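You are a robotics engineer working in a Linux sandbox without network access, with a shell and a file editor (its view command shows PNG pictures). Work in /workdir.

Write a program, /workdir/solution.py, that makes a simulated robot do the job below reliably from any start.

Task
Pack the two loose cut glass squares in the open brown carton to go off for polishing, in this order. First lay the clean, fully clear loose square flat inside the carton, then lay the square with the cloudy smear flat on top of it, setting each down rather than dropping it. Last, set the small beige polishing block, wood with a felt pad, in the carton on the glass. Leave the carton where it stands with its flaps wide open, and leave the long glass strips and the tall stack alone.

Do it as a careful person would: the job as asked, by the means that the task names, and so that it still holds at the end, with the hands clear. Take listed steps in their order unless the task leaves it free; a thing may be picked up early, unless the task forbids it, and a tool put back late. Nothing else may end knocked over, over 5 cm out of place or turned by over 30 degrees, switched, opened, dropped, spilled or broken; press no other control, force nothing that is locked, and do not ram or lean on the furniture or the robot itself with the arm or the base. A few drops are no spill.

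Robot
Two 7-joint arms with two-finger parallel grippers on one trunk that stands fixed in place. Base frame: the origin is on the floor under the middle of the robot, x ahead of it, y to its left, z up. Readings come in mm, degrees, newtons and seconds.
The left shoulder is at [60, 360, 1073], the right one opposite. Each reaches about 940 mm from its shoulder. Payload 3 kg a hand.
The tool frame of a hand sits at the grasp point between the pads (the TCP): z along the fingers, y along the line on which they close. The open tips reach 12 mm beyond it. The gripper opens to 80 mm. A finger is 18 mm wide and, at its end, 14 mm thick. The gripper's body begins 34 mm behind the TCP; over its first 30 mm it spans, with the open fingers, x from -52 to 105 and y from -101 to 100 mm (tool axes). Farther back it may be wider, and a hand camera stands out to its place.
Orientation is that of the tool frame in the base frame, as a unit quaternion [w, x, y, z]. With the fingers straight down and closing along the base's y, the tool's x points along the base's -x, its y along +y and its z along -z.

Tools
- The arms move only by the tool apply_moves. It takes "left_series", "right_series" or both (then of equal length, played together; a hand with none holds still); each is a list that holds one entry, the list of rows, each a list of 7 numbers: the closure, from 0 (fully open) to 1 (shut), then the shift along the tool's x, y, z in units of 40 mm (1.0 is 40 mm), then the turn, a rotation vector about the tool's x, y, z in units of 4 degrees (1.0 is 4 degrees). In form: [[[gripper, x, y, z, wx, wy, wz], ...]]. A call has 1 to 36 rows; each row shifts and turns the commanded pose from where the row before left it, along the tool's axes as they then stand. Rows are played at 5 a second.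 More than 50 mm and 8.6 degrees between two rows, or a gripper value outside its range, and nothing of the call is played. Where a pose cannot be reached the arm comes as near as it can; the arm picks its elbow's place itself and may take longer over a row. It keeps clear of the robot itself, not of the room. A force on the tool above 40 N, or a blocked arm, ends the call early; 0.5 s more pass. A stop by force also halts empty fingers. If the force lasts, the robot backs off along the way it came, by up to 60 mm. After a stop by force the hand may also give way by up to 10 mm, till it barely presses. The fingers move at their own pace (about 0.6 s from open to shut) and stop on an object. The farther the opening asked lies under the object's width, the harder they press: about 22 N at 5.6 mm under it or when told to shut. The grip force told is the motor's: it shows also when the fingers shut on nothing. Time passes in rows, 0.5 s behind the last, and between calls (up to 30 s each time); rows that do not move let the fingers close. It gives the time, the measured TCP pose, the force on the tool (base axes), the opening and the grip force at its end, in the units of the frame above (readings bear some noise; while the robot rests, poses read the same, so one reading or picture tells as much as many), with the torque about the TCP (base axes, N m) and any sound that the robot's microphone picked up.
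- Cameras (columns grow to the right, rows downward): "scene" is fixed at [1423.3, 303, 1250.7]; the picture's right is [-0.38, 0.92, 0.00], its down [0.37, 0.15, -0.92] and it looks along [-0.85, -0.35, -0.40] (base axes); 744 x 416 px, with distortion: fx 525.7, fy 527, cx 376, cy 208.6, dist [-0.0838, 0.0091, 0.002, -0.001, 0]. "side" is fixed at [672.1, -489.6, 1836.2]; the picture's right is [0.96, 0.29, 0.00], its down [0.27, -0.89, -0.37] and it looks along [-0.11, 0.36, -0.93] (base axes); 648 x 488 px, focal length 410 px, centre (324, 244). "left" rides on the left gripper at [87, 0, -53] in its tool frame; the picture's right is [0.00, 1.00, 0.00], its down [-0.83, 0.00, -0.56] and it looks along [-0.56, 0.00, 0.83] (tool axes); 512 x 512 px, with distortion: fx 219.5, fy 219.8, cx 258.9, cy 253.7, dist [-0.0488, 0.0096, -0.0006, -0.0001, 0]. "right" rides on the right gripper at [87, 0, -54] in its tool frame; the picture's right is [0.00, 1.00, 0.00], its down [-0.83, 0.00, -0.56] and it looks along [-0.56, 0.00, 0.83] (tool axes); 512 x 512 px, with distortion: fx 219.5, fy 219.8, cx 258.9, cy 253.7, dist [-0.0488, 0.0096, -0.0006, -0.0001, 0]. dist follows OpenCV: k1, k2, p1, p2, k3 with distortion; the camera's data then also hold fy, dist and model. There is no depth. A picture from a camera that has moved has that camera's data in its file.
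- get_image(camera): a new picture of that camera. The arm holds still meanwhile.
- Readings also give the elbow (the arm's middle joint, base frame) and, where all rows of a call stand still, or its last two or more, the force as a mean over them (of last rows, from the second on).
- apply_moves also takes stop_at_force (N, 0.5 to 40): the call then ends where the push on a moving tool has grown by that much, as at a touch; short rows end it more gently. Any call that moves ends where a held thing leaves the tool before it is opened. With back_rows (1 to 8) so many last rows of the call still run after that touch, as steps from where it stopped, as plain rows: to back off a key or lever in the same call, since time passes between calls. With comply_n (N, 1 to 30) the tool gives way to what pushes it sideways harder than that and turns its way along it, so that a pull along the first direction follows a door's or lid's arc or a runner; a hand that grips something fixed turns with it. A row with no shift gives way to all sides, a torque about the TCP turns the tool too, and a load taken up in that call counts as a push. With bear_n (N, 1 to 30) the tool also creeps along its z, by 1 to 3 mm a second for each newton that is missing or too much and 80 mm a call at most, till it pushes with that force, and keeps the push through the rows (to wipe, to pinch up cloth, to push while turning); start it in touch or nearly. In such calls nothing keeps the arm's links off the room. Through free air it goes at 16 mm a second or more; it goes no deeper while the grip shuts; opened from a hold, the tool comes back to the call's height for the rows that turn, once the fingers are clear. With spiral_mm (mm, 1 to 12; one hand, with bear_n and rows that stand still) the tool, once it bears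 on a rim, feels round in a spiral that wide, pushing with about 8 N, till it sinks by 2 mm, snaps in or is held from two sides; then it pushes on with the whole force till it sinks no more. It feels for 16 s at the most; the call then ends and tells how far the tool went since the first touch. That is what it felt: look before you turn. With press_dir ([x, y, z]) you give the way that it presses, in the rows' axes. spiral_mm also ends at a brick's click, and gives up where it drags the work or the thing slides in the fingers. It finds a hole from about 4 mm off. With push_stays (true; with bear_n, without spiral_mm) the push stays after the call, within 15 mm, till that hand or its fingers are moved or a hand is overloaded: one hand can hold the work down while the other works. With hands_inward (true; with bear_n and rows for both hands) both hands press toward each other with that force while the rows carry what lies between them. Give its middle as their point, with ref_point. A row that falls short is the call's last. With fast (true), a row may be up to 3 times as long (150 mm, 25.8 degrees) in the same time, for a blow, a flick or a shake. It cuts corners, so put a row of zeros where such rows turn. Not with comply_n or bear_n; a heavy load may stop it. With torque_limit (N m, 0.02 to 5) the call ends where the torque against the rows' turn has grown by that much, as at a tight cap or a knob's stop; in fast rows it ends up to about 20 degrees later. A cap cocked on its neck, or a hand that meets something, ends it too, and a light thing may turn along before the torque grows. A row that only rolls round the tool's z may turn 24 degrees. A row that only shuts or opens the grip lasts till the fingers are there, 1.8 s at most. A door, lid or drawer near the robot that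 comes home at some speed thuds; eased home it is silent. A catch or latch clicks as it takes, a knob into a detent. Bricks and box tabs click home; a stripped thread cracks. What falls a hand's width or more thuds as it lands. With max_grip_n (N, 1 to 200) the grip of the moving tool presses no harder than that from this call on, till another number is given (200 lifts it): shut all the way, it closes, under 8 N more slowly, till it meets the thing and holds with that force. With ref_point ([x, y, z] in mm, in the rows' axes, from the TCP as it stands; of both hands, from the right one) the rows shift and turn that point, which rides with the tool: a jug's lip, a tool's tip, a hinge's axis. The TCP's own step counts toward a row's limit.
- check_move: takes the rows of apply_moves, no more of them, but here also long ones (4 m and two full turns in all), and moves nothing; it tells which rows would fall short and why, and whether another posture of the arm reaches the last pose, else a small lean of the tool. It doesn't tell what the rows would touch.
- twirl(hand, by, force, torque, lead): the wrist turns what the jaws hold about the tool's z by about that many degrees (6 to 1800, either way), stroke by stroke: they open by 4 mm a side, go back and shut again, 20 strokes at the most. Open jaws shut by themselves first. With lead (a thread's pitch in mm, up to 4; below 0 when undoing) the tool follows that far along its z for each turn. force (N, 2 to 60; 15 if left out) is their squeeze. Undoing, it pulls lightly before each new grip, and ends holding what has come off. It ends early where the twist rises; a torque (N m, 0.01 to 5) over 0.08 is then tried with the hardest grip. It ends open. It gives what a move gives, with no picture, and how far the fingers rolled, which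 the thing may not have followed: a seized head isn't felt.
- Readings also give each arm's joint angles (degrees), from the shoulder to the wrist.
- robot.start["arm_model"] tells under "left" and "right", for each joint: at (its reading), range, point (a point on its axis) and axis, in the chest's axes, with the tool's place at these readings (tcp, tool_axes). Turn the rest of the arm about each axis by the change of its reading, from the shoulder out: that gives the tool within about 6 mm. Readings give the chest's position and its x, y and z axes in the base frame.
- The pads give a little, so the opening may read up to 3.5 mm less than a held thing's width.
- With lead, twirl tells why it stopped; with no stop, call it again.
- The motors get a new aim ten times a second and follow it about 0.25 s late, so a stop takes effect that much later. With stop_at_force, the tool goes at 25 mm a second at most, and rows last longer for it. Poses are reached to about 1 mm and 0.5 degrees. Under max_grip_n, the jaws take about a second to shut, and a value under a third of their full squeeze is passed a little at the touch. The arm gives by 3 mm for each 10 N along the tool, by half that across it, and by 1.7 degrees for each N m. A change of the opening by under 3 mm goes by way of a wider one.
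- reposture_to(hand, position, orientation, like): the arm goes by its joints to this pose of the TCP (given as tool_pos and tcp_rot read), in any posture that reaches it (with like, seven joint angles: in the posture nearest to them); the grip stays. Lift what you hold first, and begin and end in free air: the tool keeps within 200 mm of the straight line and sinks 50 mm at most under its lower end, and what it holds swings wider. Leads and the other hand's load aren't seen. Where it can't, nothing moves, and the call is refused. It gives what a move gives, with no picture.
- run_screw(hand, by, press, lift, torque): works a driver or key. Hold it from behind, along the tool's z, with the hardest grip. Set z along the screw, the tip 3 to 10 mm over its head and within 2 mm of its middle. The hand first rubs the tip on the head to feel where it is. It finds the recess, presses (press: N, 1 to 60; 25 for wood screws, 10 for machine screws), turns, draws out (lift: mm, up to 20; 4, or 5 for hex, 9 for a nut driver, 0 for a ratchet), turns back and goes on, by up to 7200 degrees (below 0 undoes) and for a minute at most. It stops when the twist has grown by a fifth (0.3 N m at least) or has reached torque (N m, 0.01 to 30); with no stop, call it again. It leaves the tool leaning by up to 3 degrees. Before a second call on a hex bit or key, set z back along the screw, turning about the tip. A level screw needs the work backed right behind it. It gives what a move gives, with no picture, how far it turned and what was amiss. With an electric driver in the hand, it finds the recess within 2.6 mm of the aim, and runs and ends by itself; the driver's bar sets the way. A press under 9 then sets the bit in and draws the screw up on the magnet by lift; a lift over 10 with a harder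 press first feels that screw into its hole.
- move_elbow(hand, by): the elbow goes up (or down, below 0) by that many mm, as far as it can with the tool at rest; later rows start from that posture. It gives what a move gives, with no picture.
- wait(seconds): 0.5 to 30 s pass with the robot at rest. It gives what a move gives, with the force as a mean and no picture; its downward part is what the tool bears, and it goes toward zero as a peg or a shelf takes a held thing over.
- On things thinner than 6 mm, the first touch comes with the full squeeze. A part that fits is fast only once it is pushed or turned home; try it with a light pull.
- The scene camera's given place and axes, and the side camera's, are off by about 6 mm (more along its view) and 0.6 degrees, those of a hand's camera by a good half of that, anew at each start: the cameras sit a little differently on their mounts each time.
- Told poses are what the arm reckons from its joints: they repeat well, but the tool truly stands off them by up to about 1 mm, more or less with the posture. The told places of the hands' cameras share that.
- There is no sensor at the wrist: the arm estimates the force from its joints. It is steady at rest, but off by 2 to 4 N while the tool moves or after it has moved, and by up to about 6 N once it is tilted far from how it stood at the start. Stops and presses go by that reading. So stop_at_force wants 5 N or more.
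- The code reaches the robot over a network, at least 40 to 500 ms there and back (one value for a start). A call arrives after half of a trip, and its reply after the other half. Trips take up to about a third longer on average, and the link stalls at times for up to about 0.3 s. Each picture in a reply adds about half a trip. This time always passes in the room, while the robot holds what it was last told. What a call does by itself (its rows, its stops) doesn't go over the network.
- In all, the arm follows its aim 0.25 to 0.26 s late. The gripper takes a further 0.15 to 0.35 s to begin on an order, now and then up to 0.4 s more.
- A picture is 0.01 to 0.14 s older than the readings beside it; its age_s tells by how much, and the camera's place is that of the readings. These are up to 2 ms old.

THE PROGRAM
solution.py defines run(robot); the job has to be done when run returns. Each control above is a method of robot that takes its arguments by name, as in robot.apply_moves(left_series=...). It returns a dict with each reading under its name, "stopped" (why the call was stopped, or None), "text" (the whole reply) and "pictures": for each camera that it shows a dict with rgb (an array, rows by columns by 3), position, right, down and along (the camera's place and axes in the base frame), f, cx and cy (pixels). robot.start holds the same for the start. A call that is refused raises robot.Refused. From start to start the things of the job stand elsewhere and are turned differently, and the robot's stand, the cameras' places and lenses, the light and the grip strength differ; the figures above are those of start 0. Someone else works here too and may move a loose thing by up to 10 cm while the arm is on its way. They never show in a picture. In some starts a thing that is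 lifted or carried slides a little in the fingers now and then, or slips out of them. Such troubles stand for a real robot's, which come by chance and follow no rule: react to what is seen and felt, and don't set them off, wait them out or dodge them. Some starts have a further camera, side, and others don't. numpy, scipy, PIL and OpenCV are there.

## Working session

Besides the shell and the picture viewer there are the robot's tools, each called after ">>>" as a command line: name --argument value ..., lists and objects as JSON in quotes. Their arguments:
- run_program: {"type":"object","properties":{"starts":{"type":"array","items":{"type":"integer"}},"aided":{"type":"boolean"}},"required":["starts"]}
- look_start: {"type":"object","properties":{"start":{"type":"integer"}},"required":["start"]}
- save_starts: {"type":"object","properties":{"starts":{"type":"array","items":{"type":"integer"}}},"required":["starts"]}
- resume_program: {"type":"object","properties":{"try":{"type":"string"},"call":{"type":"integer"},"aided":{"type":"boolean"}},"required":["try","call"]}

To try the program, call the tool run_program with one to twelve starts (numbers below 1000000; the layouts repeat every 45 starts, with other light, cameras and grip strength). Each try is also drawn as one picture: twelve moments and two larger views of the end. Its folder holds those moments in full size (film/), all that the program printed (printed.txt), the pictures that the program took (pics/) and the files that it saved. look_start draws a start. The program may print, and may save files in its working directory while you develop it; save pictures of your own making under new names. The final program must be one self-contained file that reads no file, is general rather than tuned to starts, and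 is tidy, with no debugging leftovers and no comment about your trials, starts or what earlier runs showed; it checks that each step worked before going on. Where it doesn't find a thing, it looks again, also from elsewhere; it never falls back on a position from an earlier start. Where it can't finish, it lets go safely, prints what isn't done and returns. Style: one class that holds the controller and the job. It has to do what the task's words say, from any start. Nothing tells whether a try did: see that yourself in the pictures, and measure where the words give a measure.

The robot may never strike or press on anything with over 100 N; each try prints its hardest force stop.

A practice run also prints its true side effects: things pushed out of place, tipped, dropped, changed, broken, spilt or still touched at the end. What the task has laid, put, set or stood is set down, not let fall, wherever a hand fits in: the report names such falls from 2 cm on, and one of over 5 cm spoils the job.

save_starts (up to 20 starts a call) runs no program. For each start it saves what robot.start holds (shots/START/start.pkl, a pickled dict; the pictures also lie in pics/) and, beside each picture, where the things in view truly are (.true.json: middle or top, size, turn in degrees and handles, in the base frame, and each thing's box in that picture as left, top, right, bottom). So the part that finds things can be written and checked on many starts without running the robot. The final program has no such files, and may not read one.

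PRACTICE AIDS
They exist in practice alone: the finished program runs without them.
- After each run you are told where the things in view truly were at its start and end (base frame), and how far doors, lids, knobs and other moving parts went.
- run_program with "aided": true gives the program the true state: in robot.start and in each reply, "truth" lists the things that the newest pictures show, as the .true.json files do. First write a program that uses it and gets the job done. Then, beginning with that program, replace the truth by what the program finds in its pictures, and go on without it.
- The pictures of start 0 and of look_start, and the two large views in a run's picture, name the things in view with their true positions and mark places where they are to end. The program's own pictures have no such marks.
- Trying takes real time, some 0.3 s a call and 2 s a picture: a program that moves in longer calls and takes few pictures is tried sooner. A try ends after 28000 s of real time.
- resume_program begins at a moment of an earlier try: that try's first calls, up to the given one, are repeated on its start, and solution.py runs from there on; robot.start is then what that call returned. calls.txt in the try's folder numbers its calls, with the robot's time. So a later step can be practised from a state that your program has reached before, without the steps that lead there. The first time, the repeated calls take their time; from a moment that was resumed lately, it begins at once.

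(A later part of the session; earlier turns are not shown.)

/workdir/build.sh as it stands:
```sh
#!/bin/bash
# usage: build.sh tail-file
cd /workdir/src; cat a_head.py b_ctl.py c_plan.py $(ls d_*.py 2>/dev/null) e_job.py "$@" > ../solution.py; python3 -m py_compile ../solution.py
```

View /workdir/v/a.png

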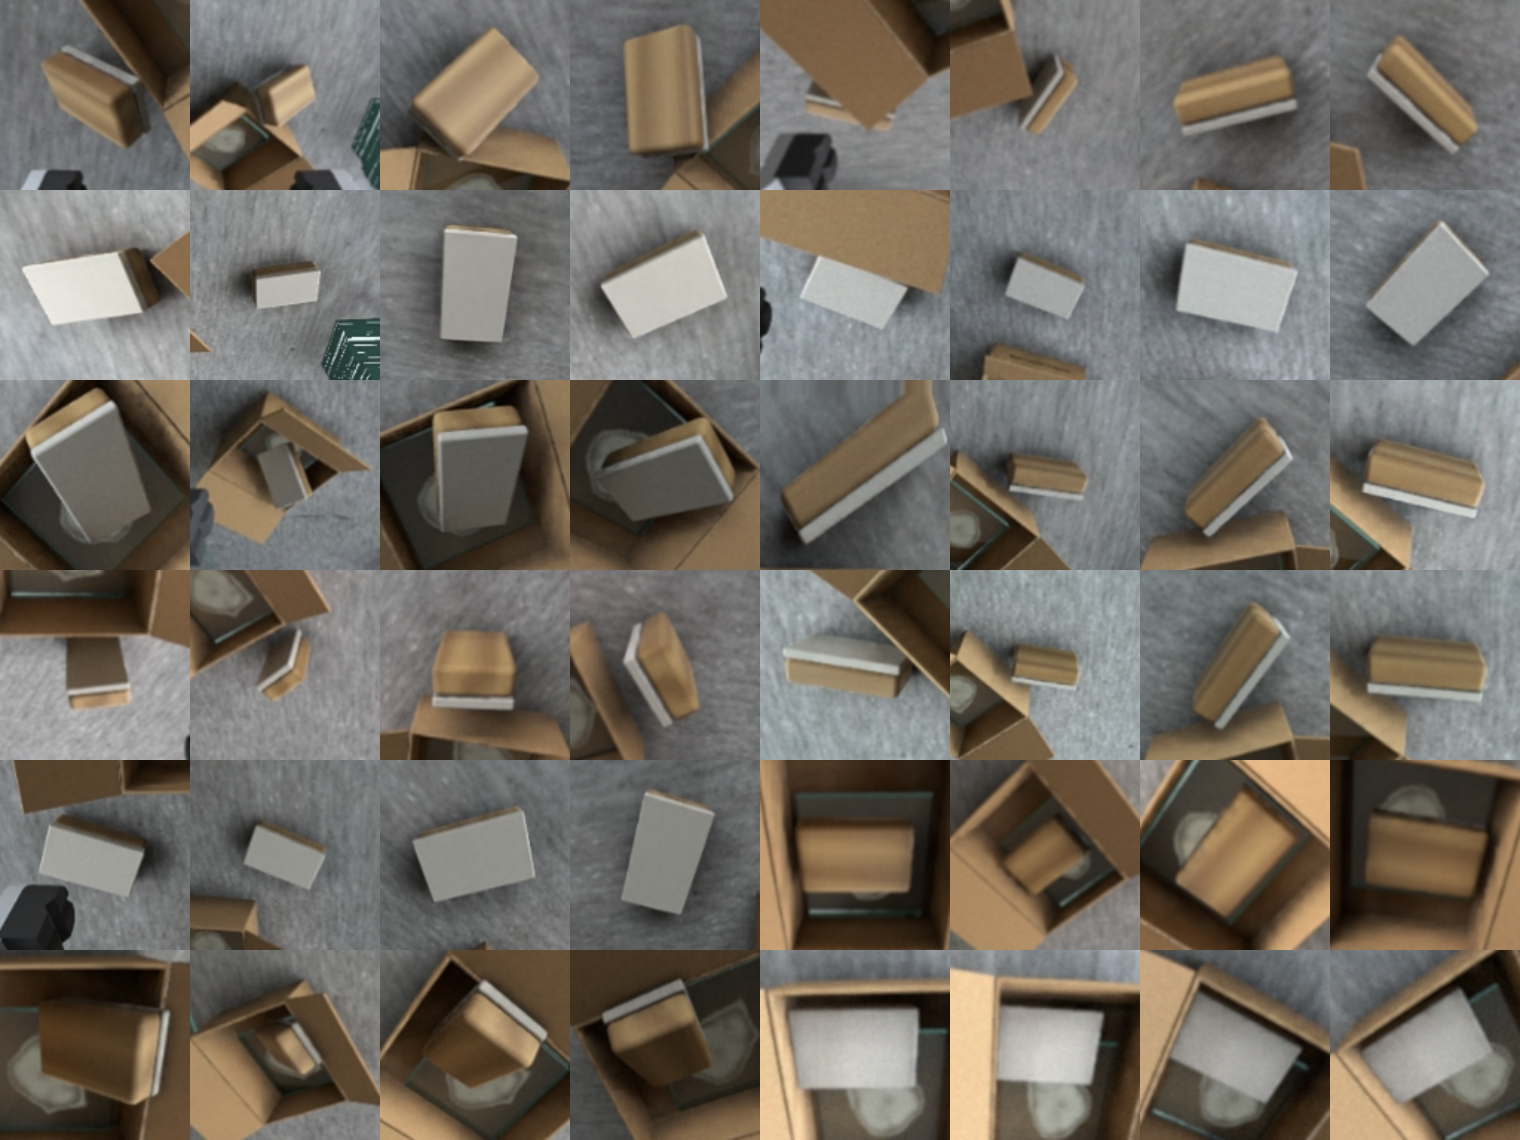

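```bash
cd /workdir && ./build.sh z_final.py && wc -l solution.py src/*.py && cat src/z_final.py && cat src/e_job.py
```

```text
  1216 solution.py
   169 src/a_head.py
   111 src/b_ctl.py
   301 src/c_plan.py
   123 src/d_see.py
   156 src/d_see2.py
   150 src/d_see3.py
   202 src/e_job.py
    82 src/z_aided.py
    89 src/z_alt.py
     5 src/z_blockonly.py
   109 src/z_drop.py
    98 src/z_fault.py
     4 src/z_final.py
    92 src/z_low.py
     1 src/z_none.py
     1 src/z_pw.py
    92 src/z_res.py
    19 src/z_t1.py
    18 src/z_t2.py
  3038 total


def run(robot):
    Packer(robot).run()

    # ------------------------------------------------------------------ the job

    def slide(self, hand, points, axes, opening, depth, is_there):
        """Sets the finger tips on a thing at the first pose and draws it along the others, aiming depth deeper.

        Returns how far the hand took it. A stop only ends the stroke, as a look follows anyway.
        """
        self.swing(hand, points[0] + 60 * Z, axes[0], opening)
        self.move(hand, points[0] + 8 * Z, step=18)
        if self.shift(hand, -13 * Z, step=1.5, stop_at_force=6) and is_there(self.look(hand)):
            drop = (self.pose(hand)[0] - points[0] - depth) * Z
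            stroke = [(point + drop, attitude, None) for point, attitude in zip(points, axes)]
            with suppress(RuntimeError):
                self.follow(hand, stroke, step=6, spin=2, rest=1)
        self.shift(hand, 55 * Z, step=15)
        return (self.pose(hand)[0] - points[0]) * [1, 1, 0]

    def bring_to_edge(self, name, plan):
        """Slides a square till it overhangs the table's edge as the planned pinch needs it."""
        def is_there(view):
            spot, sides = self.fit_square(view, way[0], (9, 9, 6))
            return false_alarm or sides[2] > 0.015 and norm((spot - way[0])[:2]) < 6

        way = None
        for _ in range(8):
            self.find_square(name)
            false_alarm = way is not None and norm(self.squares[name] - way[0]) < 3
            way = self.plan_slide(name, plan)
            if way is None:
                return self.park('right')
            self.squares[name] = way[0] + self.slide('right', *self.plan_touch(way), SPREAD, 6, is_there)
        raise RuntimeError(f'the {name} could not be slid to the edge')

    def check_hold(self, name):
        if abs(self.readings['left_opening'] + 0.5 - (BLOCK[1] if name == 'block' else PANE)) > 2.5:
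            raise RuntimeError(f'the {name} is not between the fingers')

    def pinch_square(self, name, plan):
        """Takes a square by the part that overhangs the table's edge."""
        position, axes = self.pinch_pose(self.squares[name], plan)
        before = position - 50 * axes[:, 2]
        self.reposture('left', before + 190 * Z, axes, PINCH_POSTURE - [0, 0, 0, 0, 0, 0, plan['roll']])
        self.move('left', before, axes, 30, step=30)
        if self.move('left', position, step=10, stop_at_force=8):
            raise RuntimeError(f'the fingers met something on their way to the {name}')
        self.move('left', opening=0, rest=3)
        self.check_hold(name)

    def regrip(self, name, plan, view):
        """The plan for a square as it now lies in the fingers."""
        self.check_hold(name)
        cost, plan = self.plan_laying([plan['yaw']], [plan['roll']], self.measure_grip(view, plan))
        if cost > self.laying_cost + 45:
            raise RuntimeError(f'the {name} lies badly in the fingers')
        return plan

    def stand_square(self, name, plan):
        """Lowers the held square into the carton till its foot is on the floor, and returns the plan as it then is."""
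        view = self.look('left')
        if self.carton_in(view) is None:
            raise RuntimeError('the carton is not where it was')
        plan = self.regrip(name, plan, view)
        position, axes, _ = self.laying_way(**plan)
        self.way_back += [(position[i], axes[i], None) for i in range(3)]
        self.move('left', position[0], axes[0], step=15)
        touched = self.move('left', position[1], axes[1], step=5, spin=2, stop_at_force=6)
        self.check_hold(name)
        if touched:
            raise RuntimeError(f'the {name} met the rim')
        plan.update(zip(('lean', 'offset', 'bite'), self.measure_grip(self.look('left'), plan)))
        position, axes, _ = self.laying_way(**plan)
        ahead = turn(Z, plan['yaw']) @ X
        if not self.move('left', position[2] - 6 * ahead + 6 * Z, axes[2], step=5, spin=2, stop_at_force=6):
            rest_of_way = [(position[2] + 1.5 * ahead + rise * Z, None, None) for rise in (3, -1)]
            self.follow('left', rest_of_way, step=1.5, stop_at_force=6)
        self.check_hold(name)
        if self.pose('left')[0][2] > position[2, 2] + 16:
            raise RuntimeError(f'the {name} did not get down to the floor of the carton')
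        return plan

    def lower_square(self, plan):
        """Lets the standing square's upper edge down on one finger."""
        position, axes, gap = self.laying_way(**plan)
        position += turn(Z, plan['yaw']) @ X
        self.move('left', opening=gap[3], rest=2)
        self.way_back = []
        self.follow('left', zip(position[4:], axes[4:], gap[4:]), step=3, spin=2)
        self.shift('left', -10 * axes[-1][:, 2], step=1.5)

    def pack_square(self, name):
        """Slides a square to the edge, carries it over and lays it in the carton; both go in from the same end."""
        yaws = [self.carton[2] + self.end] if self.packed else [self.carton[2], self.carton[2] + 180]
        self.laying_cost, plan = self.plan_laying(yaws, (0, 180))
        self.end = plan['yaw'] - self.carton[2]
        self.park('left')
        self.bring_to_edge(name, plan)
        self.rolls_tried.append(plan['roll'])
        self.pinch_square(name, plan)
        self.way_back = way = self.square_carry(plan)
        self.follow('left', way[1:2], step=10)
        self.follow('left', way[2:6], rest=1)
        self.regrip(name, plan, self.look('left'))
        self.follow('left', way[6:], rest=1)
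        self.lower_square(self.stand_square(name, plan))

    def reach_block(self):
        """Brings the open hand over the block, after drawing it out if it lies too tightly. Returns the plan and the lift."""
        free_cost, free = self.plan_setting()
        for _ in range(5):
            self.find_block([self.look_at('left', self.block, heading(self.carton - self.block))])
            cost, plan = self.plan_setting(self.block)
            if cost > free_cost + 5:
                points, axes, opening = self.plan_block_slide(self.block_grip(*free[:3]))
                self.block = self.block + self.slide('left', points, [axes] * len(points), opening, 4, self.block_is_there)
                continue
            grip = self.block_grip(*plan[:3])
            end = min((0, 180), key=lambda end: self.picking_cost(self.block[None], grip, end)[0])
            position, axes = self.picking_way(self.block, grip, end)
            self.swing('left', position[-1], axes[-1], 80)
            self.move('left', position[1], step=25, rest=1)
            if self.block_is_there(self.look('left')):
                return plan, (position, axes)
            self.move('left', position[-1], step=25)
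        raise RuntimeError('the block could not be reached')

    def pack_block(self, name):
        """Picks up the block and lowers it into the carton till it touches the glass."""
        plan, lift = self.reach_block()
        if self.move('left', lift[0][0], step=8, stop_at_force=8):
            raise RuntimeError('the fingers met something on their way to the block')
        self.move('left', opening=0, rest=3)
        self.way_back = way = self.block_carry(plan, lift)
        self.check_hold(name)
        self.follow('left', way[1:], step=25, rest=1)
        self.check_hold(name)
        position, axes, *_ = self.setting_way(*plan)
        descent = [(position[1], axes[1], None), (position[0] + 5 * Z, axes[0], None)]
        if not self.follow('left', descent, step=5, stop_at_force=6):
            self.move('left', position[0] - 2 * Z, axes[0], step=1.2, stop_at_force=6)
        self.check_hold(name)
        if self.pose('left')[0][2] > position[0, 2] + 20:
            raise RuntimeError('the block did not get down to the glass')
        self.move('left', opening=BLOCK[1] + 9, rest=3)
        self.way_back = []
        self.follow('left', [(position[1], None, None), (position[-1], None, None)], step=10)

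    def put_back(self):
        """Takes what the left hand still holds back the way that it came, and sets it down."""
        way, self.way_back = self.way_back, []
        if way and self.readings['left_opening'] > 2:
            nearest = np.argmin([norm(position - self.pose('left')[0]) for position, _, _ in way])
            with suppress(RuntimeError):
                self.follow('left', way[max(nearest - 1, 1):0:-1], step=20)
            self.shift('left', (way[0][0] - self.pose('left')[0] - 1) * Z, step=2, stop_at_force=6)
            self.move('left', opening=min(80, self.readings['left_opening'] + 22), rest=3)

    def withdraw(self):
        """Empties the hands and takes them back and up, clear of everything."""
        self.attempt(self.put_back)
        for hand in HANDS:
            position, axes = self.pose(hand)
            if position[2] < self.top + 110:
                for point in position - 30 * axes[:, 2], position - 50 * axes[:, 2] + 80 * Z:
                    self.attempt(self.move, hand, self.drawn_in(hand, point, axes, 0), step=15)
        for hand in HANDS:
            if hand == 'right' or self.pose(hand)[0][1] < -50:
                self.attempt(self.park, hand)

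    def is_packed(self, name):
        return any(self.shows_packed(self.look_into_carton(aside), name) for aside in (0, 40))

    def attempt(self, action, *arguments, **options):
        """The result of a step, or None if it failed."""
        try:
            return action(*arguments, **options)
        except RuntimeError as error:
            print(f'A step failed: {error}.')

    def pack(self, name):
        """Packs one thing, and tries again till the carton is seen to hold it."""
        self.rolls_tried = []
        for _ in range(8):
            self.attempt(self.pack_block if name == 'block' else self.pack_square, name)
            self.withdraw()
            if self.attempt(self.is_packed, name):
                self.packed.append(name)
                self.squares.pop(name, None)
                return
        raise RuntimeError(f'the {name} could not be packed')

    def run(self):
        try:
            self.survey()
            self.look_into_carton(0)
            for name in ORDER:
                self.pack(name)
        except RuntimeError as error:
            print(f'Stopped, as {error}. Not packed: {", ".join(ORDER[len(self.packed):])}.')
        for hand in HANDS:
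            with suppress(RuntimeError):
                self.park(hand)
```

>>> run_program --starts '[154,155,156,157,158,159,160,161,162,163,164,165]'

```text
start 154: the program ran to its end; ended at 318 s after 136 calls; force stops 0; side effects: none; picture: runs/048_start154/film.png
truly, at the start (base frame, mm): single glass square middle [547.0, -351.0, 802.0], turned 176.0 degrees; small carton top [812.0, 297.0, 804.0], turned -176.0 degrees; smeared glass square middle [523.0, -535.0, 802.0], turned 47.0 degrees; felt polishing block middle [691.0, 448.0, 815.0], turned 120.0 degrees; carton back flap middle [819.0, 201.0, 886.0], turned to 150.0 degrees (shut 0.0, open 150.0); carton front flap middle [805.0, 393.0, 886.0], turned to 150.0 degrees (shut 0.0, open 150.0); first square of the single glass strip middle [502.0, -47.0, 802.0], turned -91.0 degrees; small carton middle [812.0, 297.0, 835.0], turned -176.0 degrees; second square of the single glass strip middle [611.0, -49.0, 802.0], turned -91.0 degrees; first square of the left glass strip middle [756.0, -388.0, 802.0], turned -90.0 degrees; third square of the single glass strip middle [720.0, -51.0, 802.0], turned -91.0 degrees; first square of the middle glass strip middle [756.0, -498.0, 802.0], turned -90.0 degrees
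truly, at the end (base frame, mm): single glass square middle [829.0, 298.0, 806.0], turned -176.0 degrees; small carton top [814.0, 298.0, 804.0], turned -176.0 degrees; smeared glass square middle [829.0, 297.0, 811.0], turned 94.0 degrees; felt polishing block middle [820.0, 295.0, 829.0], turned 95.0 degrees; carton back flap middle [820.0, 201.0, 886.0], turned to 150.0 degrees (shut 0.0, open 150.0); first square of the middle glass strip middle [756.0, -498.0, 802.0], turned -90.0 degrees; first square of the single glass strip middle [502.0, -47.0, 802.0], turned -91.0 degrees; first square of the right glass strip middle [757.0, -608.0, 802.0], turned -90.0 degrees; second square of the single glass strip middle [611.0, -49.0, 802.0], turned -91.0 degrees; first square of the left glass strip middle [756.0, -388.0, 802.0], turned -90.0 degrees; carton front flap middle [807.0, 394.0, 886.0], turned to 150.0 degrees (shut 0.0, open 150.0); small carton middle [814.0, 298.0, 835.0], turned -176.0 degrees; third square of the single glass strip middle [720.0, -51.0, 802.0], turned -91.0 degrees
truly, parts that move: carton back flap turns from 0 (shut) to 150 (open) degrees: 150 at the start, 150 to 150 on the way, 150 at the end; carton front flap turns from 0 (shut) to 150 (open) degrees: 150 at the start, 150 to 150 on the way, 150 at the end

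start 155: the program ran to its end; ended at 328 s after 129 calls; force stops 0; side effects: none; picture: runs/048_start155/film.png
truly, at the start (base frame, mm): single glass square middle [687.0, -214.0, 802.0], turned 151.0 degrees; small carton top [897.0, 243.0, 804.0], turned -141.0 degrees; smeared glass square middle [735.0, -477.0, 802.0], turned 85.0 degrees; felt polishing block middle [964.0, 420.0, 815.0], turned -17.0 degrees; first square of the single glass strip middle [602.0, 3.0, 802.0], turned -91.0 degrees; second square of the single glass strip middle [711.0, 1.0, 802.0], turned -91.0 degrees; carton front flap middle [836.0, 317.0, 886.0], turned to 150.0 degrees (shut 0.0, open 150.0); first square of the left glass strip middle [856.0, -338.0, 802.0], turned -90.0 degrees; third square of the single glass strip middle [820.0, -1.0, 802.0], turned -91.0 degrees
truly, at the end (base frame, mm): single glass square middle [909.0, 254.0, 806.0], turned -141.0 degrees; small carton top [898.0, 243.0, 804.0], turned -141.0 degrees; smeared glass square middle [908.0, 254.0, 811.0], turned 129.0 degrees; felt polishing block middle [889.0, 242.0, 829.0], turned 148.0 degrees; first square of the single glass strip middle [602.0, 3.0, 802.0], turned -91.0 degrees; carton front flap middle [837.0, 318.0, 886.0], turned to 150.0 degrees (shut 0.0, open 150.0); second square of the single glass strip middle [711.0, 1.0, 802.0], turned -91.0 degrees
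truly, parts that move: carton front flap turns from 0 (shut) to 150 (open) degrees: 150 at the start, 150 to 150 on the way, 150 at the end; carton back flap turns from 0 (shut) to 150 (open) degrees: 150 at the start, 150 to 150 on the way, 150 at the end

start 156: the program ran to its end; ended at 316 s after 120 calls; force stops 0; side effects: none; picture: runs/048_start156/film.png
truly, at the start (base frame, mm): single glass square middle [605.0, -219.0, 802.0], turned 35.0 degrees; small carton top [929.0, 244.0, 804.0], turned -133.0 degrees; smeared glass square middle [676.0, -448.0, 802.0], turned -57.0 degrees; felt polishing block middle [708.0, 344.0, 815.0], turned -86.0 degrees; first square of the single glass strip middle [552.0, 3.0, 802.0], turned -91.0 degrees; second square of the single glass strip middle [661.0, 1.0, 802.0], turned -91.0 degrees; first square of the left glass strip middle [806.0, -338.0, 802.0], turned -90.0 degrees; carton front flap middle [858.0, 309.0, 886.0], turned to 150.0 degrees (shut 0.0, open 150.0)
truly, at the end (base frame, mm): single glass square middle [940.0, 258.0, 806.0], turned 46.0 degrees; small carton top [930.0, 246.0, 804.0], turned -134.0 degrees; smeared glass square middle [940.0, 257.0, 811.0], turned -44.0 degrees; felt polishing block middle [919.0, 238.0, 829.0], turned 161.0 degrees; first square of the single glass strip middle [552.0, 3.0, 802.0], turned -91.0 degrees; second square of the single glass strip middle [661.0, 1.0, 802.0], turned -91.0 degrees; first square of the right glass strip middle [807.0, -558.0, 802.0], turned -90.0 degrees; carton front flap middle [860.0, 312.0, 886.0], turned to 150.0 degrees (shut 0.0, open 150.0); first square of the middle glass strip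 middle [806.0, -448.0, 802.0], turned -90.0 degrees; third square of the single glass strip middle [770.0, -1.0, 802.0], turned -91.0 degrees
truly, parts that move: carton front flap turns from 0 (shut) to 150 (open) degrees: 150 at the start, 150 to 150 on the way, 150 at the end; carton back flap turns from 0 (shut) to 150 (open) degrees: 150 at the start, 150 to 150 on the way, 150 at the end

start 157: the program ran to its end; ended at 321 s after 128 calls; force stops 0; side effects: none; picture: runs/048_start157/film.png
truly, at the start (base frame, mm): single glass square middle [800.0, -144.0, 802.0], turned -29.0 degrees; small carton top [674.0, 172.0, 804.0], turned 28.0 degrees; smeared glass square middle [617.0, -409.0, 802.0], turned -28.0 degrees; felt polishing block middle [757.0, 332.0, 815.0], turned 0.0 degrees; carton back flap middle [628.0, 257.0, 886.0], turned to 150.0 degrees (shut 0.0, open 150.0); small carton middle [674.0, 172.0, 835.0], turned 28.0 degrees; carton front flap middle [720.0, 87.0, 886.0], turned to 150.0 degrees (shut 0.0, open 150.0); first square of the single glass strip middle [602.0, 3.0, 802.0], turned -91.0 degrees; second square of the single glass strip middle [711.0, 1.0, 802.0], turned -91.0 degrees; first square of the left glass strip middle [856.0, -338.0, 802.0], turned -90.0 degrees; third square of the single glass strip middle [820.0, -1.0, 802.0], turned -91.0 degrees
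truly, at the end (base frame, mm): single glass square middle [690.0, 179.0, 806.0], turned 28.0 degrees; small carton top [676.0, 173.0, 804.0], turned 28.0 degrees; smeared glass square middle [689.0, 180.0, 811.0], turned 28.0 degrees; felt polishing block middle [685.0, 174.0, 829.0], turned 89.0 degrees; carton back flap middle [631.0, 258.0, 886.0], turned to 150.0 degrees (shut 0.0, open 150.0); small carton middle [676.0, 173.0, 835.0], turned 28.0 degrees; carton front flap middle [721.0, 88.0, 886.0], turned to 150.0 degrees (shut 0.0, open 150.0); first square of the single glass strip middle [602.0, 3.0, 802.0], turned -91.0 degrees; second square of the single glass strip middle [711.0, 1.0, 802.0], turned -91.0 degrees
truly, parts that move: carton back flap turns from 0 (shut) to 150 (open) degrees: 150 at the start, 150 to 150 on the way, 150 at the end; carton front flap turns from 0 (shut) to 150 (open) degrees: 150 at the start, 150 to 150 on the way, 150 at the end

start 158: the program ran to its end; ended at 270 s after 119 calls; force stops 0; side effects: none; picture: runs/048_start158/film.png
truly, at the start (base frame, mm): single glass square middle [611.0, -194.0, 802.0], turned 144.0 degrees; small carton top [897.0, 127.0, 804.0], turned -6.0 degrees; smeared glass square middle [653.0, -417.0, 802.0], turned -48.0 degrees; felt polishing block middle [867.0, 435.0, 815.0], turned -29.0 degrees; carton back flap middle [907.0, 223.0, 886.0], turned to 150.0 degrees (shut 0.0, open 150.0); first square of the single glass strip middle [602.0, -47.0, 802.0], turned -91.0 degrees; second square of the single glass strip middle [711.0, -49.0, 802.0], turned -91.0 degrees; small carton middle [897.0, 127.0, 835.0], turned -6.0 degrees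; first square of the left glass strip middle [856.0, -388.0, 802.0], turned -90.0 degrees; carton front flap middle [887.0, 31.0, 886.0], turned to 150.0 degrees (shut 0.0, open 150.0)
truly, at the end (base frame, mm): single glass square middle [913.0, 124.0, 806.0], turned 174.0 degrees; small carton top [898.0, 127.0, 804.0], turned -6.0 degrees; smeared glass square middle [913.0, 124.0, 811.0], turned -6.0 degrees; felt polishing block middle [901.0, 124.0, 829.0], turned 28.0 degrees; first square of the single glass strip middle [602.0, -47.0, 802.0], turned -91.0 degrees; second square of the single glass strip middle [711.0, -49.0, 802.0], turned -91.0 degrees
truly, parts that move: carton back flap turns from 0 (shut) to 150 (open) degrees: 150 at the start, 150 to 150 on the way, 150 at the end; carton front flap turns from 0 (shut) to 150 (open) degrees: 150 at the start, 150 to 150 on the way, 150 at the end

start 159: the program ran to its end; ended at 352 s after 126 calls; force stops 0; side effects: none; picture: runs/048_start159/film.png
truly, at the start (base frame, mm): single glass square middle [626.0, -222.0, 802.0], turned 178.0 degrees; small carton top [786.0, 133.0, 804.0], turned 20.0 degrees; smeared glass square middle [621.0, -564.0, 802.0], turned 0.0 degrees; felt polishing block middle [891.0, 331.0, 815.0], turned 19.0 degrees; carton back flap middle [753.0, 223.0, 886.0], turned to 150.0 degrees (shut 0.0, open 150.0); carton front flap middle [819.0, 42.0, 886.0], turned to 150.0 degrees (shut 0.0, open 150.0); small carton middle [786.0, 133.0, 835.0], turned 20.0 degrees; second square of the single glass strip middle [661.0, -49.0, 802.0], turned -91.0 degrees; first square of the single glass strip middle [552.0, -47.0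, 802.0], turned -91.0 degrees; third square of the single glass strip middle [770.0, -51.0, 802.0], turned -91.0 degrees; first square of the left glass strip middle [806.0, -388.0, 802.0], turned -90.0 degrees; fourth square of the single glass strip middle [879.0, -52.0, 802.0], turned -91.0 degrees; first square of the middle glass strip middle [806.0, -498.0, 802.0], turned -90.0 degrees
truly, at the end (base frame, mm): single glass square middle [803.0, 137.0, 806.0], turned -160.0 degrees; small carton top [787.0, 133.0, 804.0], turned 20.0 degrees; smeared glass square middle [802.0, 137.0, 811.0], turned 20.0 degrees; felt polishing block middle [789.0, 132.0, 829.0], turned 109.0 degrees; carton back flap middle [754.0, 224.0, 886.0], turned to 150.0 degrees (shut 0.0, open 150.0); first square of the single glass strip middle [552.0, -47.0, 802.0], turned -91.0 degrees; small carton middle [787.0, 133.0, 835.0], turned 20.0 degrees; carton front flap middle [820.0, 43.0, 886.0], turned to 150.0 degrees (shut 0.0, open 150.0); second square of the single glass strip middle [661.0, -49.0, 802.0], turned -91.0 degrees; first square of the middle glass strip middle [806.0, -498.0, 802.0], turned -90.0 degrees; first square of the right glass strip middle [807.0, -608.0, 802.0], turned -90.0 degrees; first square of the left glass strip middle [806.0, -388.0, 802.0], turned -90.0 degrees
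truly, parts that move: carton back flap turns from 0 (shut) to 150 (open) degrees: 150 at the start, 150 to 150 on the way, 150 at the end; carton front flap turns from 0 (shut) to 150 (open) degrees: 150 at the start, 150 to 150 on the way, 150 at the end

start 160: the program ran to its end; ended at 282 s after 120 calls; force stops 0; side effects: none; picture: runs/048_start160/film.png
truly, at the start (base frame, mm): single glass square middle [498.0, -273.0, 802.0], turned -173.0 degrees; small carton top [622.0, 236.0, 804.0], turned 110.0 degrees; smeared glass square middle [587.0, -542.0, 802.0], turned 113.0 degrees; felt polishing block middle [865.0, 532.0, 815.0], turned -134.0 degrees; carton back flap middle [531.0, 204.0, 886.0], turned to 150.0 degrees (shut 0.0, open 150.0); carton front flap middle [713.0, 268.0, 886.0], turned to 150.0 degrees (shut 0.0, open 150.0); small carton middle [622.0, 236.0, 835.0], turned 110.0 degrees; second square of the single glass strip middle [611.0, 1.0, 802.0], turned -91.0 degrees; first square of the single glass strip middle [502.0, 3.0, 802.0], turned -91.0 degrees; third square of the single glass strip middle [720.0, -1.0, 802.0], turned -91.0 degrees; first square of the left glass strip middle [756.0, -338.0, 802.0], turned -90.0 degrees
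truly, at the end (base frame, mm): single glass square middle [616.0, 251.0, 806.0], turned -70.0 degrees; small carton top [622.0, 237.0, 804.0], turned 110.0 degrees; smeared glass square middle [615.0, 250.0, 811.0], turned -160.0 degrees; felt polishing block middle [625.0, 244.0, 829.0], turned -159.0 degrees; carton back flap middle [531.0, 205.0, 886.0], turned to 150.0 degrees (shut 0.0, open 150.0); small carton middle [622.0, 237.0, 835.0], turned 110.0 degrees; carton front flap middle [713.0, 269.0, 886.0], turned to 150.0 degrees (shut 0.0, open 150.0); first square of the single glass strip middle [502.0, 3.0, 802.0], turned -91.0 degrees; second square of the single glass strip middle [611.0, 1.0, 802.0], turned -91.0 degrees; first square of the right glass strip middle [757.0, -558.0, 802.0], turned -90.0 degrees; first square of the middle glass strip middle [756.0, -448.0, 802.0], turned -90.0 degrees; third square of the single glass strip middle [720.0, -1.0, 802.0], turned -91.0 degrees; first square of the left glass strip middle [756.0, -338.0, 802.0], turned -90.0 degrees; first square of the short glass strip middle [774.0, -701.0, 802.0], turned -91.0 degrees
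truly, parts that move: carton back flap turns from 0 (shut) to 150 (open) degrees: 150 at the start, 150 to 150 on the way, 150 at the end; carton front flap turns from 0 (shut) to 150 (open) degrees: 150 at the start, 150 to 150 on the way, 150 at the end

start 161: the program ran to its end; ended at 305 s after 126 calls; force stops 0; side effects: none; picture: runs/048_start161/film.png
truly, at the start (base frame, mm): single glass square middle [787.0, -167.0, 802.0], turned 117.0 degrees; small carton top [946.0, 251.0, 804.0], turned -109.0 degrees; smeared glass square middle [587.0, -360.0, 802.0], turned 92.0 degrees; felt polishing block middle [788.0, 291.0, 815.0], turned 128.0 degrees; carton front flap middle [855.0, 283.0, 886.0], turned to 150.0 degrees (shut 0.0, open 150.0); first square of the left glass strip middle [806.0, -338.0, 802.0], turned -90.0 degrees; first square of the single glass strip middle [552.0, 3.0, 802.0], turned -91.0 degrees; second square of the single glass strip middle [661.0, 1.0, 802.0], turned -91.0 degrees; first square of the middle glass strip middle [806.0, -448.0, 802.0], turned -90.0 degrees; third square of the single glass strip middle [770.0, -1.0, 802.0], turned -91.0 degrees; second square of the left glass strip middle [915.0, -338.0, 802.0], turned -90.0 degrees
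truly, at the end (base frame, mm): single glass square middle [952.0, 266.0, 806.0], turned 161.0 degrees; small carton top [946.0, 252.0, 804.0], turned -110.0 degrees; smeared glass square middle [951.0, 266.0, 811.0], turned 161.0 degrees; felt polishing block middle [937.0, 241.0, 829.0], turned -19.0 degrees; first square of the single glass strip middle [552.0, 3.0, 802.0], turned -91.0 degrees; second square of the single glass strip middle [661.0, 1.0, 802.0], turned -91.0 degrees; carton front flap middle [855.0, 284.0, 886.0], turned to 150.0 degrees (shut 0.0, open 150.0); first square of the right glass strip middle [807.0, -558.0, 802.0], turned -90.0 degrees; first square of the middle glass strip middle [806.0, -448.0, 802.0], turned -90.0 degrees; third square of the single glass strip middle [770.0, -1.0, 802.0], turned -91.0 degrees
truly, parts that move: carton front flap turns from 0 (shut) to 150 (open) degrees: 150 at the start, 150 to 150 on the way, 150 at the end; carton back flap turns from 0 (shut) to 150 (open) degrees: 150 at the start, 150 to 150 on the way, 150 at the end

start 162: the program ran to its end; ended at 291 s after 126 calls; force stops 0; side effects: none; picture: runs/048_start162/film.png
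truly, at the start (base frame, mm): single glass square middle [613.0, -234.0, 802.0], turned 98.0 degrees; small carton top [792.0, 318.0, 804.0], turned 140.0 degrees; smeared glass square middle [675.0, -539.0, 802.0], turned -75.0 degrees; felt polishing block middle [711.0, 516.0, 815.0], turned -152.0 degrees; carton back flap middle [730.0, 244.0, 886.0], turned to 150.0 degrees (shut 0.0, open 150.0); small carton middle [792.0, 318.0, 835.0], turned 140.0 degrees; carton front flap middle [854.0, 392.0, 886.0], turned to 150.0 degrees (shut 0.0, open 150.0); first square of the single glass strip middle [552.0, 3.0, 802.0], turned -91.0 degrees; second square of the single glass strip middle [661.0, 1.0, 802.0], turned -91.0 degrees
truly, at the end (base frame, mm): single glass square middle [804.0, 307.0, 806.0], turned 50.0 degrees; small carton top [793.0, 317.0, 804.0], turned 140.0 degrees; smeared glass square middle [805.0, 307.0, 811.0], turned -130.0 degrees; felt polishing block middle [792.0, 309.0, 829.0], turned 51.0 degrees; carton back flap middle [731.0, 243.0, 886.0], turned to 150.0 degrees (shut 0.0, open 150.0); first square of the single glass strip middle [552.0, 3.0, 802.0], turned -91.0 degrees; second square of the single glass strip middle [661.0, 1.0, 802.0], turned -91.0 degrees; small carton middle [793.0, 317.0, 835.0], turned 140.0 degrees; first square of the right glass strip middle [807.0, -558.0, 802.0], turned -90.0 degrees; first square of the middle glass strip middle [806.0, -448.0, 802.0], turned -90.0 degrees; carton front flap middle [855.0, 391.0, 886.0], turned to 150.0 degrees (shut 0.0, open 150.0); third square of the single glass strip middle [770.0, -1.0, 802.0], turned -91.0 degrees
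truly, parts that move: carton back flap turns from 0 (shut) to 150 (open) degrees: 150 at the start, 150 to 150 on the way, 150 at the end; carton front flap turns from 0 (shut) to 150 (open) degrees: 150 at the start, 150 to 150 on the way, 150 at the end

start 163: the program ran to its end; ended at 309 s after 133 calls; force stops 0; side effects: none; picture: runs/048_start163/film.png
truly, at the start (base frame, mm): single glass square middle [574.0, -168.0, 802.0], turned -143.0 degrees; small carton top [884.0, 208.0, 804.0], turned -51.0 degrees; smeared glass square middle [665.0, -370.0, 802.0], turned 23.0 degrees; felt polishing block middle [827.0, 604.0, 815.0], turned -9.0 degrees; first square of the left glass strip middle [806.0, -288.0, 802.0], turned -90.0 degrees; first square of the single glass strip middle [553.0, 53.0, 802.0], turned -91.0 degrees; second square of the single glass strip middle [661.0, 51.0, 802.0], turned -91.0 degrees; first square of the middle glass strip middle [806.0, -398.0, 802.0], turned -90.0 degrees; third square of the single glass strip middle [770.0, 49.0, 802.0], turned -91.0 degrees; carton front flap middle [809.0, 147.0, 886.0], turned to 150.0 degrees (shut 0.0, open 150.0); second square of the left glass strip middle [915.0, -288.0, 802.0], turned -90.0 degrees
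truly, at the end (base frame, mm): single glass square middle [894.0, 195.0, 806.0], turned -141.0 degrees; small carton top [885.0, 207.0, 804.0], turned -51.0 degrees; smeared glass square middle [893.0, 195.0, 811.0], turned -51.0 degrees; felt polishing block middle [885.0, 212.0, 829.0], turned 26.0 degrees; first square of the single glass strip middle [553.0, 53.0, 802.0], turned -91.0 degrees; second square of the single glass strip middle [661.0, 51.0, 802.0], turned -91.0 degrees; carton front flap middle [810.0, 147.0, 886.0], turned to 150.0 degrees (shut 0.0, open 150.0); first square of the right glass strip middle [807.0, -508.0, 802.0], turned -90.0 degrees; third square of the single glass strip middle [770.0, 49.0, 802.0], turned -91.0 degrees; first square of the middle glass strip middle [806.0, -398.0, 802.0], turned -90.0 degrees
truly, parts that move: carton front flap turns from 0 (shut) to 150 (open) degrees: 150 at the start, 150 to 150 on the way, 150 at the end; carton back flap turns from 0 (shut) to 150 (open) degrees: 150 at the start, 150 to 150 on the way, 150 at the end
A step failed: the left arm was stopped in row 8 (left hand): the held thing left the tool; the commanded pose is now the measured one.

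start 164: the program ran to its end; ended at 265 s after 121 calls; force stops 0; side effects: none; picture: runs/048_start164/film.png
truly, at the start (base frame, mm): single glass square middle [741.0, -160.0, 802.0], turned -36.0 degrees; small carton top [689.0, 197.0, 804.0], turned -144.0 degrees; smeared glass square middle [516.0, -492.0, 802.0], turned -143.0 degrees; felt polishing block middle [804.0, 393.0, 815.0], turned 84.0 degrees; carton front flap middle [633.0, 275.0, 886.0], turned to 150.0 degrees (shut 0.0, open 150.0); carton back flap middle [745.0, 119.0, 886.0], turned to 150.0 degrees (shut 0.0, open 150.0); small carton middle [689.0, 197.0, 835.0], turned -144.0 degrees; first square of the left glass strip middle [756.0, -338.0, 802.0], turned -90.0 degrees; second square of the single glass strip middle [611.0, 1.0, 802.0], turned -91.0 degrees; third square of the single glass strip middle [720.0, -1.0, 802.0], turned -91.0 degrees; first square of the single glass strip middle [502.0, 3.0, 802.0], turned -91.0 degrees; second square of the left glass strip middle [865.0, -338.0, 802.0], turned -90.0 degrees; first square of the middle glass strip middle [756.0, -448.0, 802.0], turned -90.0 degrees; fourth square of the single glass strip middle [829.0, -2.0, 802.0], turned -91.0 degrees; second square of the middle glass strip middle [865.0, -447.0, 802.0], turned -90.0 degrees
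truly, at the end (base frame, mm): single glass square middle [703.0, 206.0, 806.0], turned 35.0 degrees; small carton top [690.0, 198.0, 804.0], turned -144.0 degrees; smeared glass square middle [702.0, 206.0, 811.0], turned -144.0 degrees; felt polishing block middle [698.0, 200.0, 829.0], turned 125.0 degrees; carton front flap middle [634.0, 276.0, 886.0], turned to 150.0 degrees (shut 0.0, open 150.0); small carton middle [690.0, 198.0, 835.0], turned -144.0 degrees; carton back flap middle [746.0, 120.0, 886.0], turned to 150.0 degrees (shut 0.0, open 150.0); first square of the single glass strip middle [502.0, 3.0, 802.0], turned -91.0 degrees; second square of the single glass strip middle [611.0, 1.0, 802.0], turned -91.0 degrees; first square of the right glass strip middle [757.0, -558.0, 802.0], turned -90.0 degrees; first square of the middle glass strip middle [756.0, -448.0, 802.0], turned -90.0 degrees; third square of the single glass strip middle [720.0, -1.0, 802.0], turned -91.0 degrees; first square of the left glass strip middle [756.0, -338.0, 802.0], turned -90.0 degrees; first square of the short glass strip middle [774.0, -701.0, 802.0], turned -91.0 degrees
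truly, parts that move: carton front flap turns from 0 (shut) to 150 (open) degrees: 150 at the start, 150 to 150 on the way, 150 at the end; carton back flap turns from 0 (shut) to 150 (open) degrees: 150 at the start, 150 to 150 on the way, 150 at the end

start 165: the program ran to its end; ended at 357 s after 142 calls; force stops 0; side effects: none; picture: runs/048_start165/film.png
truly, at the start (base frame, mm): single glass square middle [625.0, -215.0, 802.0], turned 132.0 degrees; small carton top [949.0, 108.0, 804.0], turned 32.0 degrees; smeared glass square middle [610.0, -465.0, 802.0], turned 62.0 degrees; felt polishing block middle [865.0, 409.0, 815.0], turned -40.0 degrees; first square of the single glass strip middle [552.0, -47.0, 802.0], turned -91.0 degrees; second square of the single glass strip middle [661.0, -49.0, 802.0], turned -91.0 degrees
truly, at the end (base frame, mm): single glass square middle [962.0, 117.0, 806.0], turned 120.0 degrees; small carton top [950.0, 109.0, 804.0], turned 31.0 degrees; smeared glass square middle [962.0, 115.0, 811.0], turned 120.0 degrees; felt polishing block middle [933.0, 111.0, 829.0], turned -6.0 degrees; first square of the single glass strip middle [552.0, -47.0, 802.0], turned -91.0 degrees; second square of the single glass strip middle [661.0, -49.0, 802.0], turned -91.0 degrees; first square of the middle glass strip middle [806.0, -498.0, 802.0], turned -90.0 degrees; first square of the right glass strip middle [807.0, -608.0, 802.0], turned -90.0 degrees; first square of the left glass strip middle [806.0, -388.0, 802.0], turned -90.0 degrees
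truly, parts that move: carton back flap turns from 0 (shut) to 150 (open) degrees: 150 at the start, 150 to 150 on the way, 150 at the end; carton front flap turns from 0 (shut) to 150 (open) degrees: 150 at the start, 150 to 150 on the way, 150 at the end
A step failed: the left arm was stopped in row 9 (left hand): the held thing left the tool; the commanded pose is now the measured one.
```

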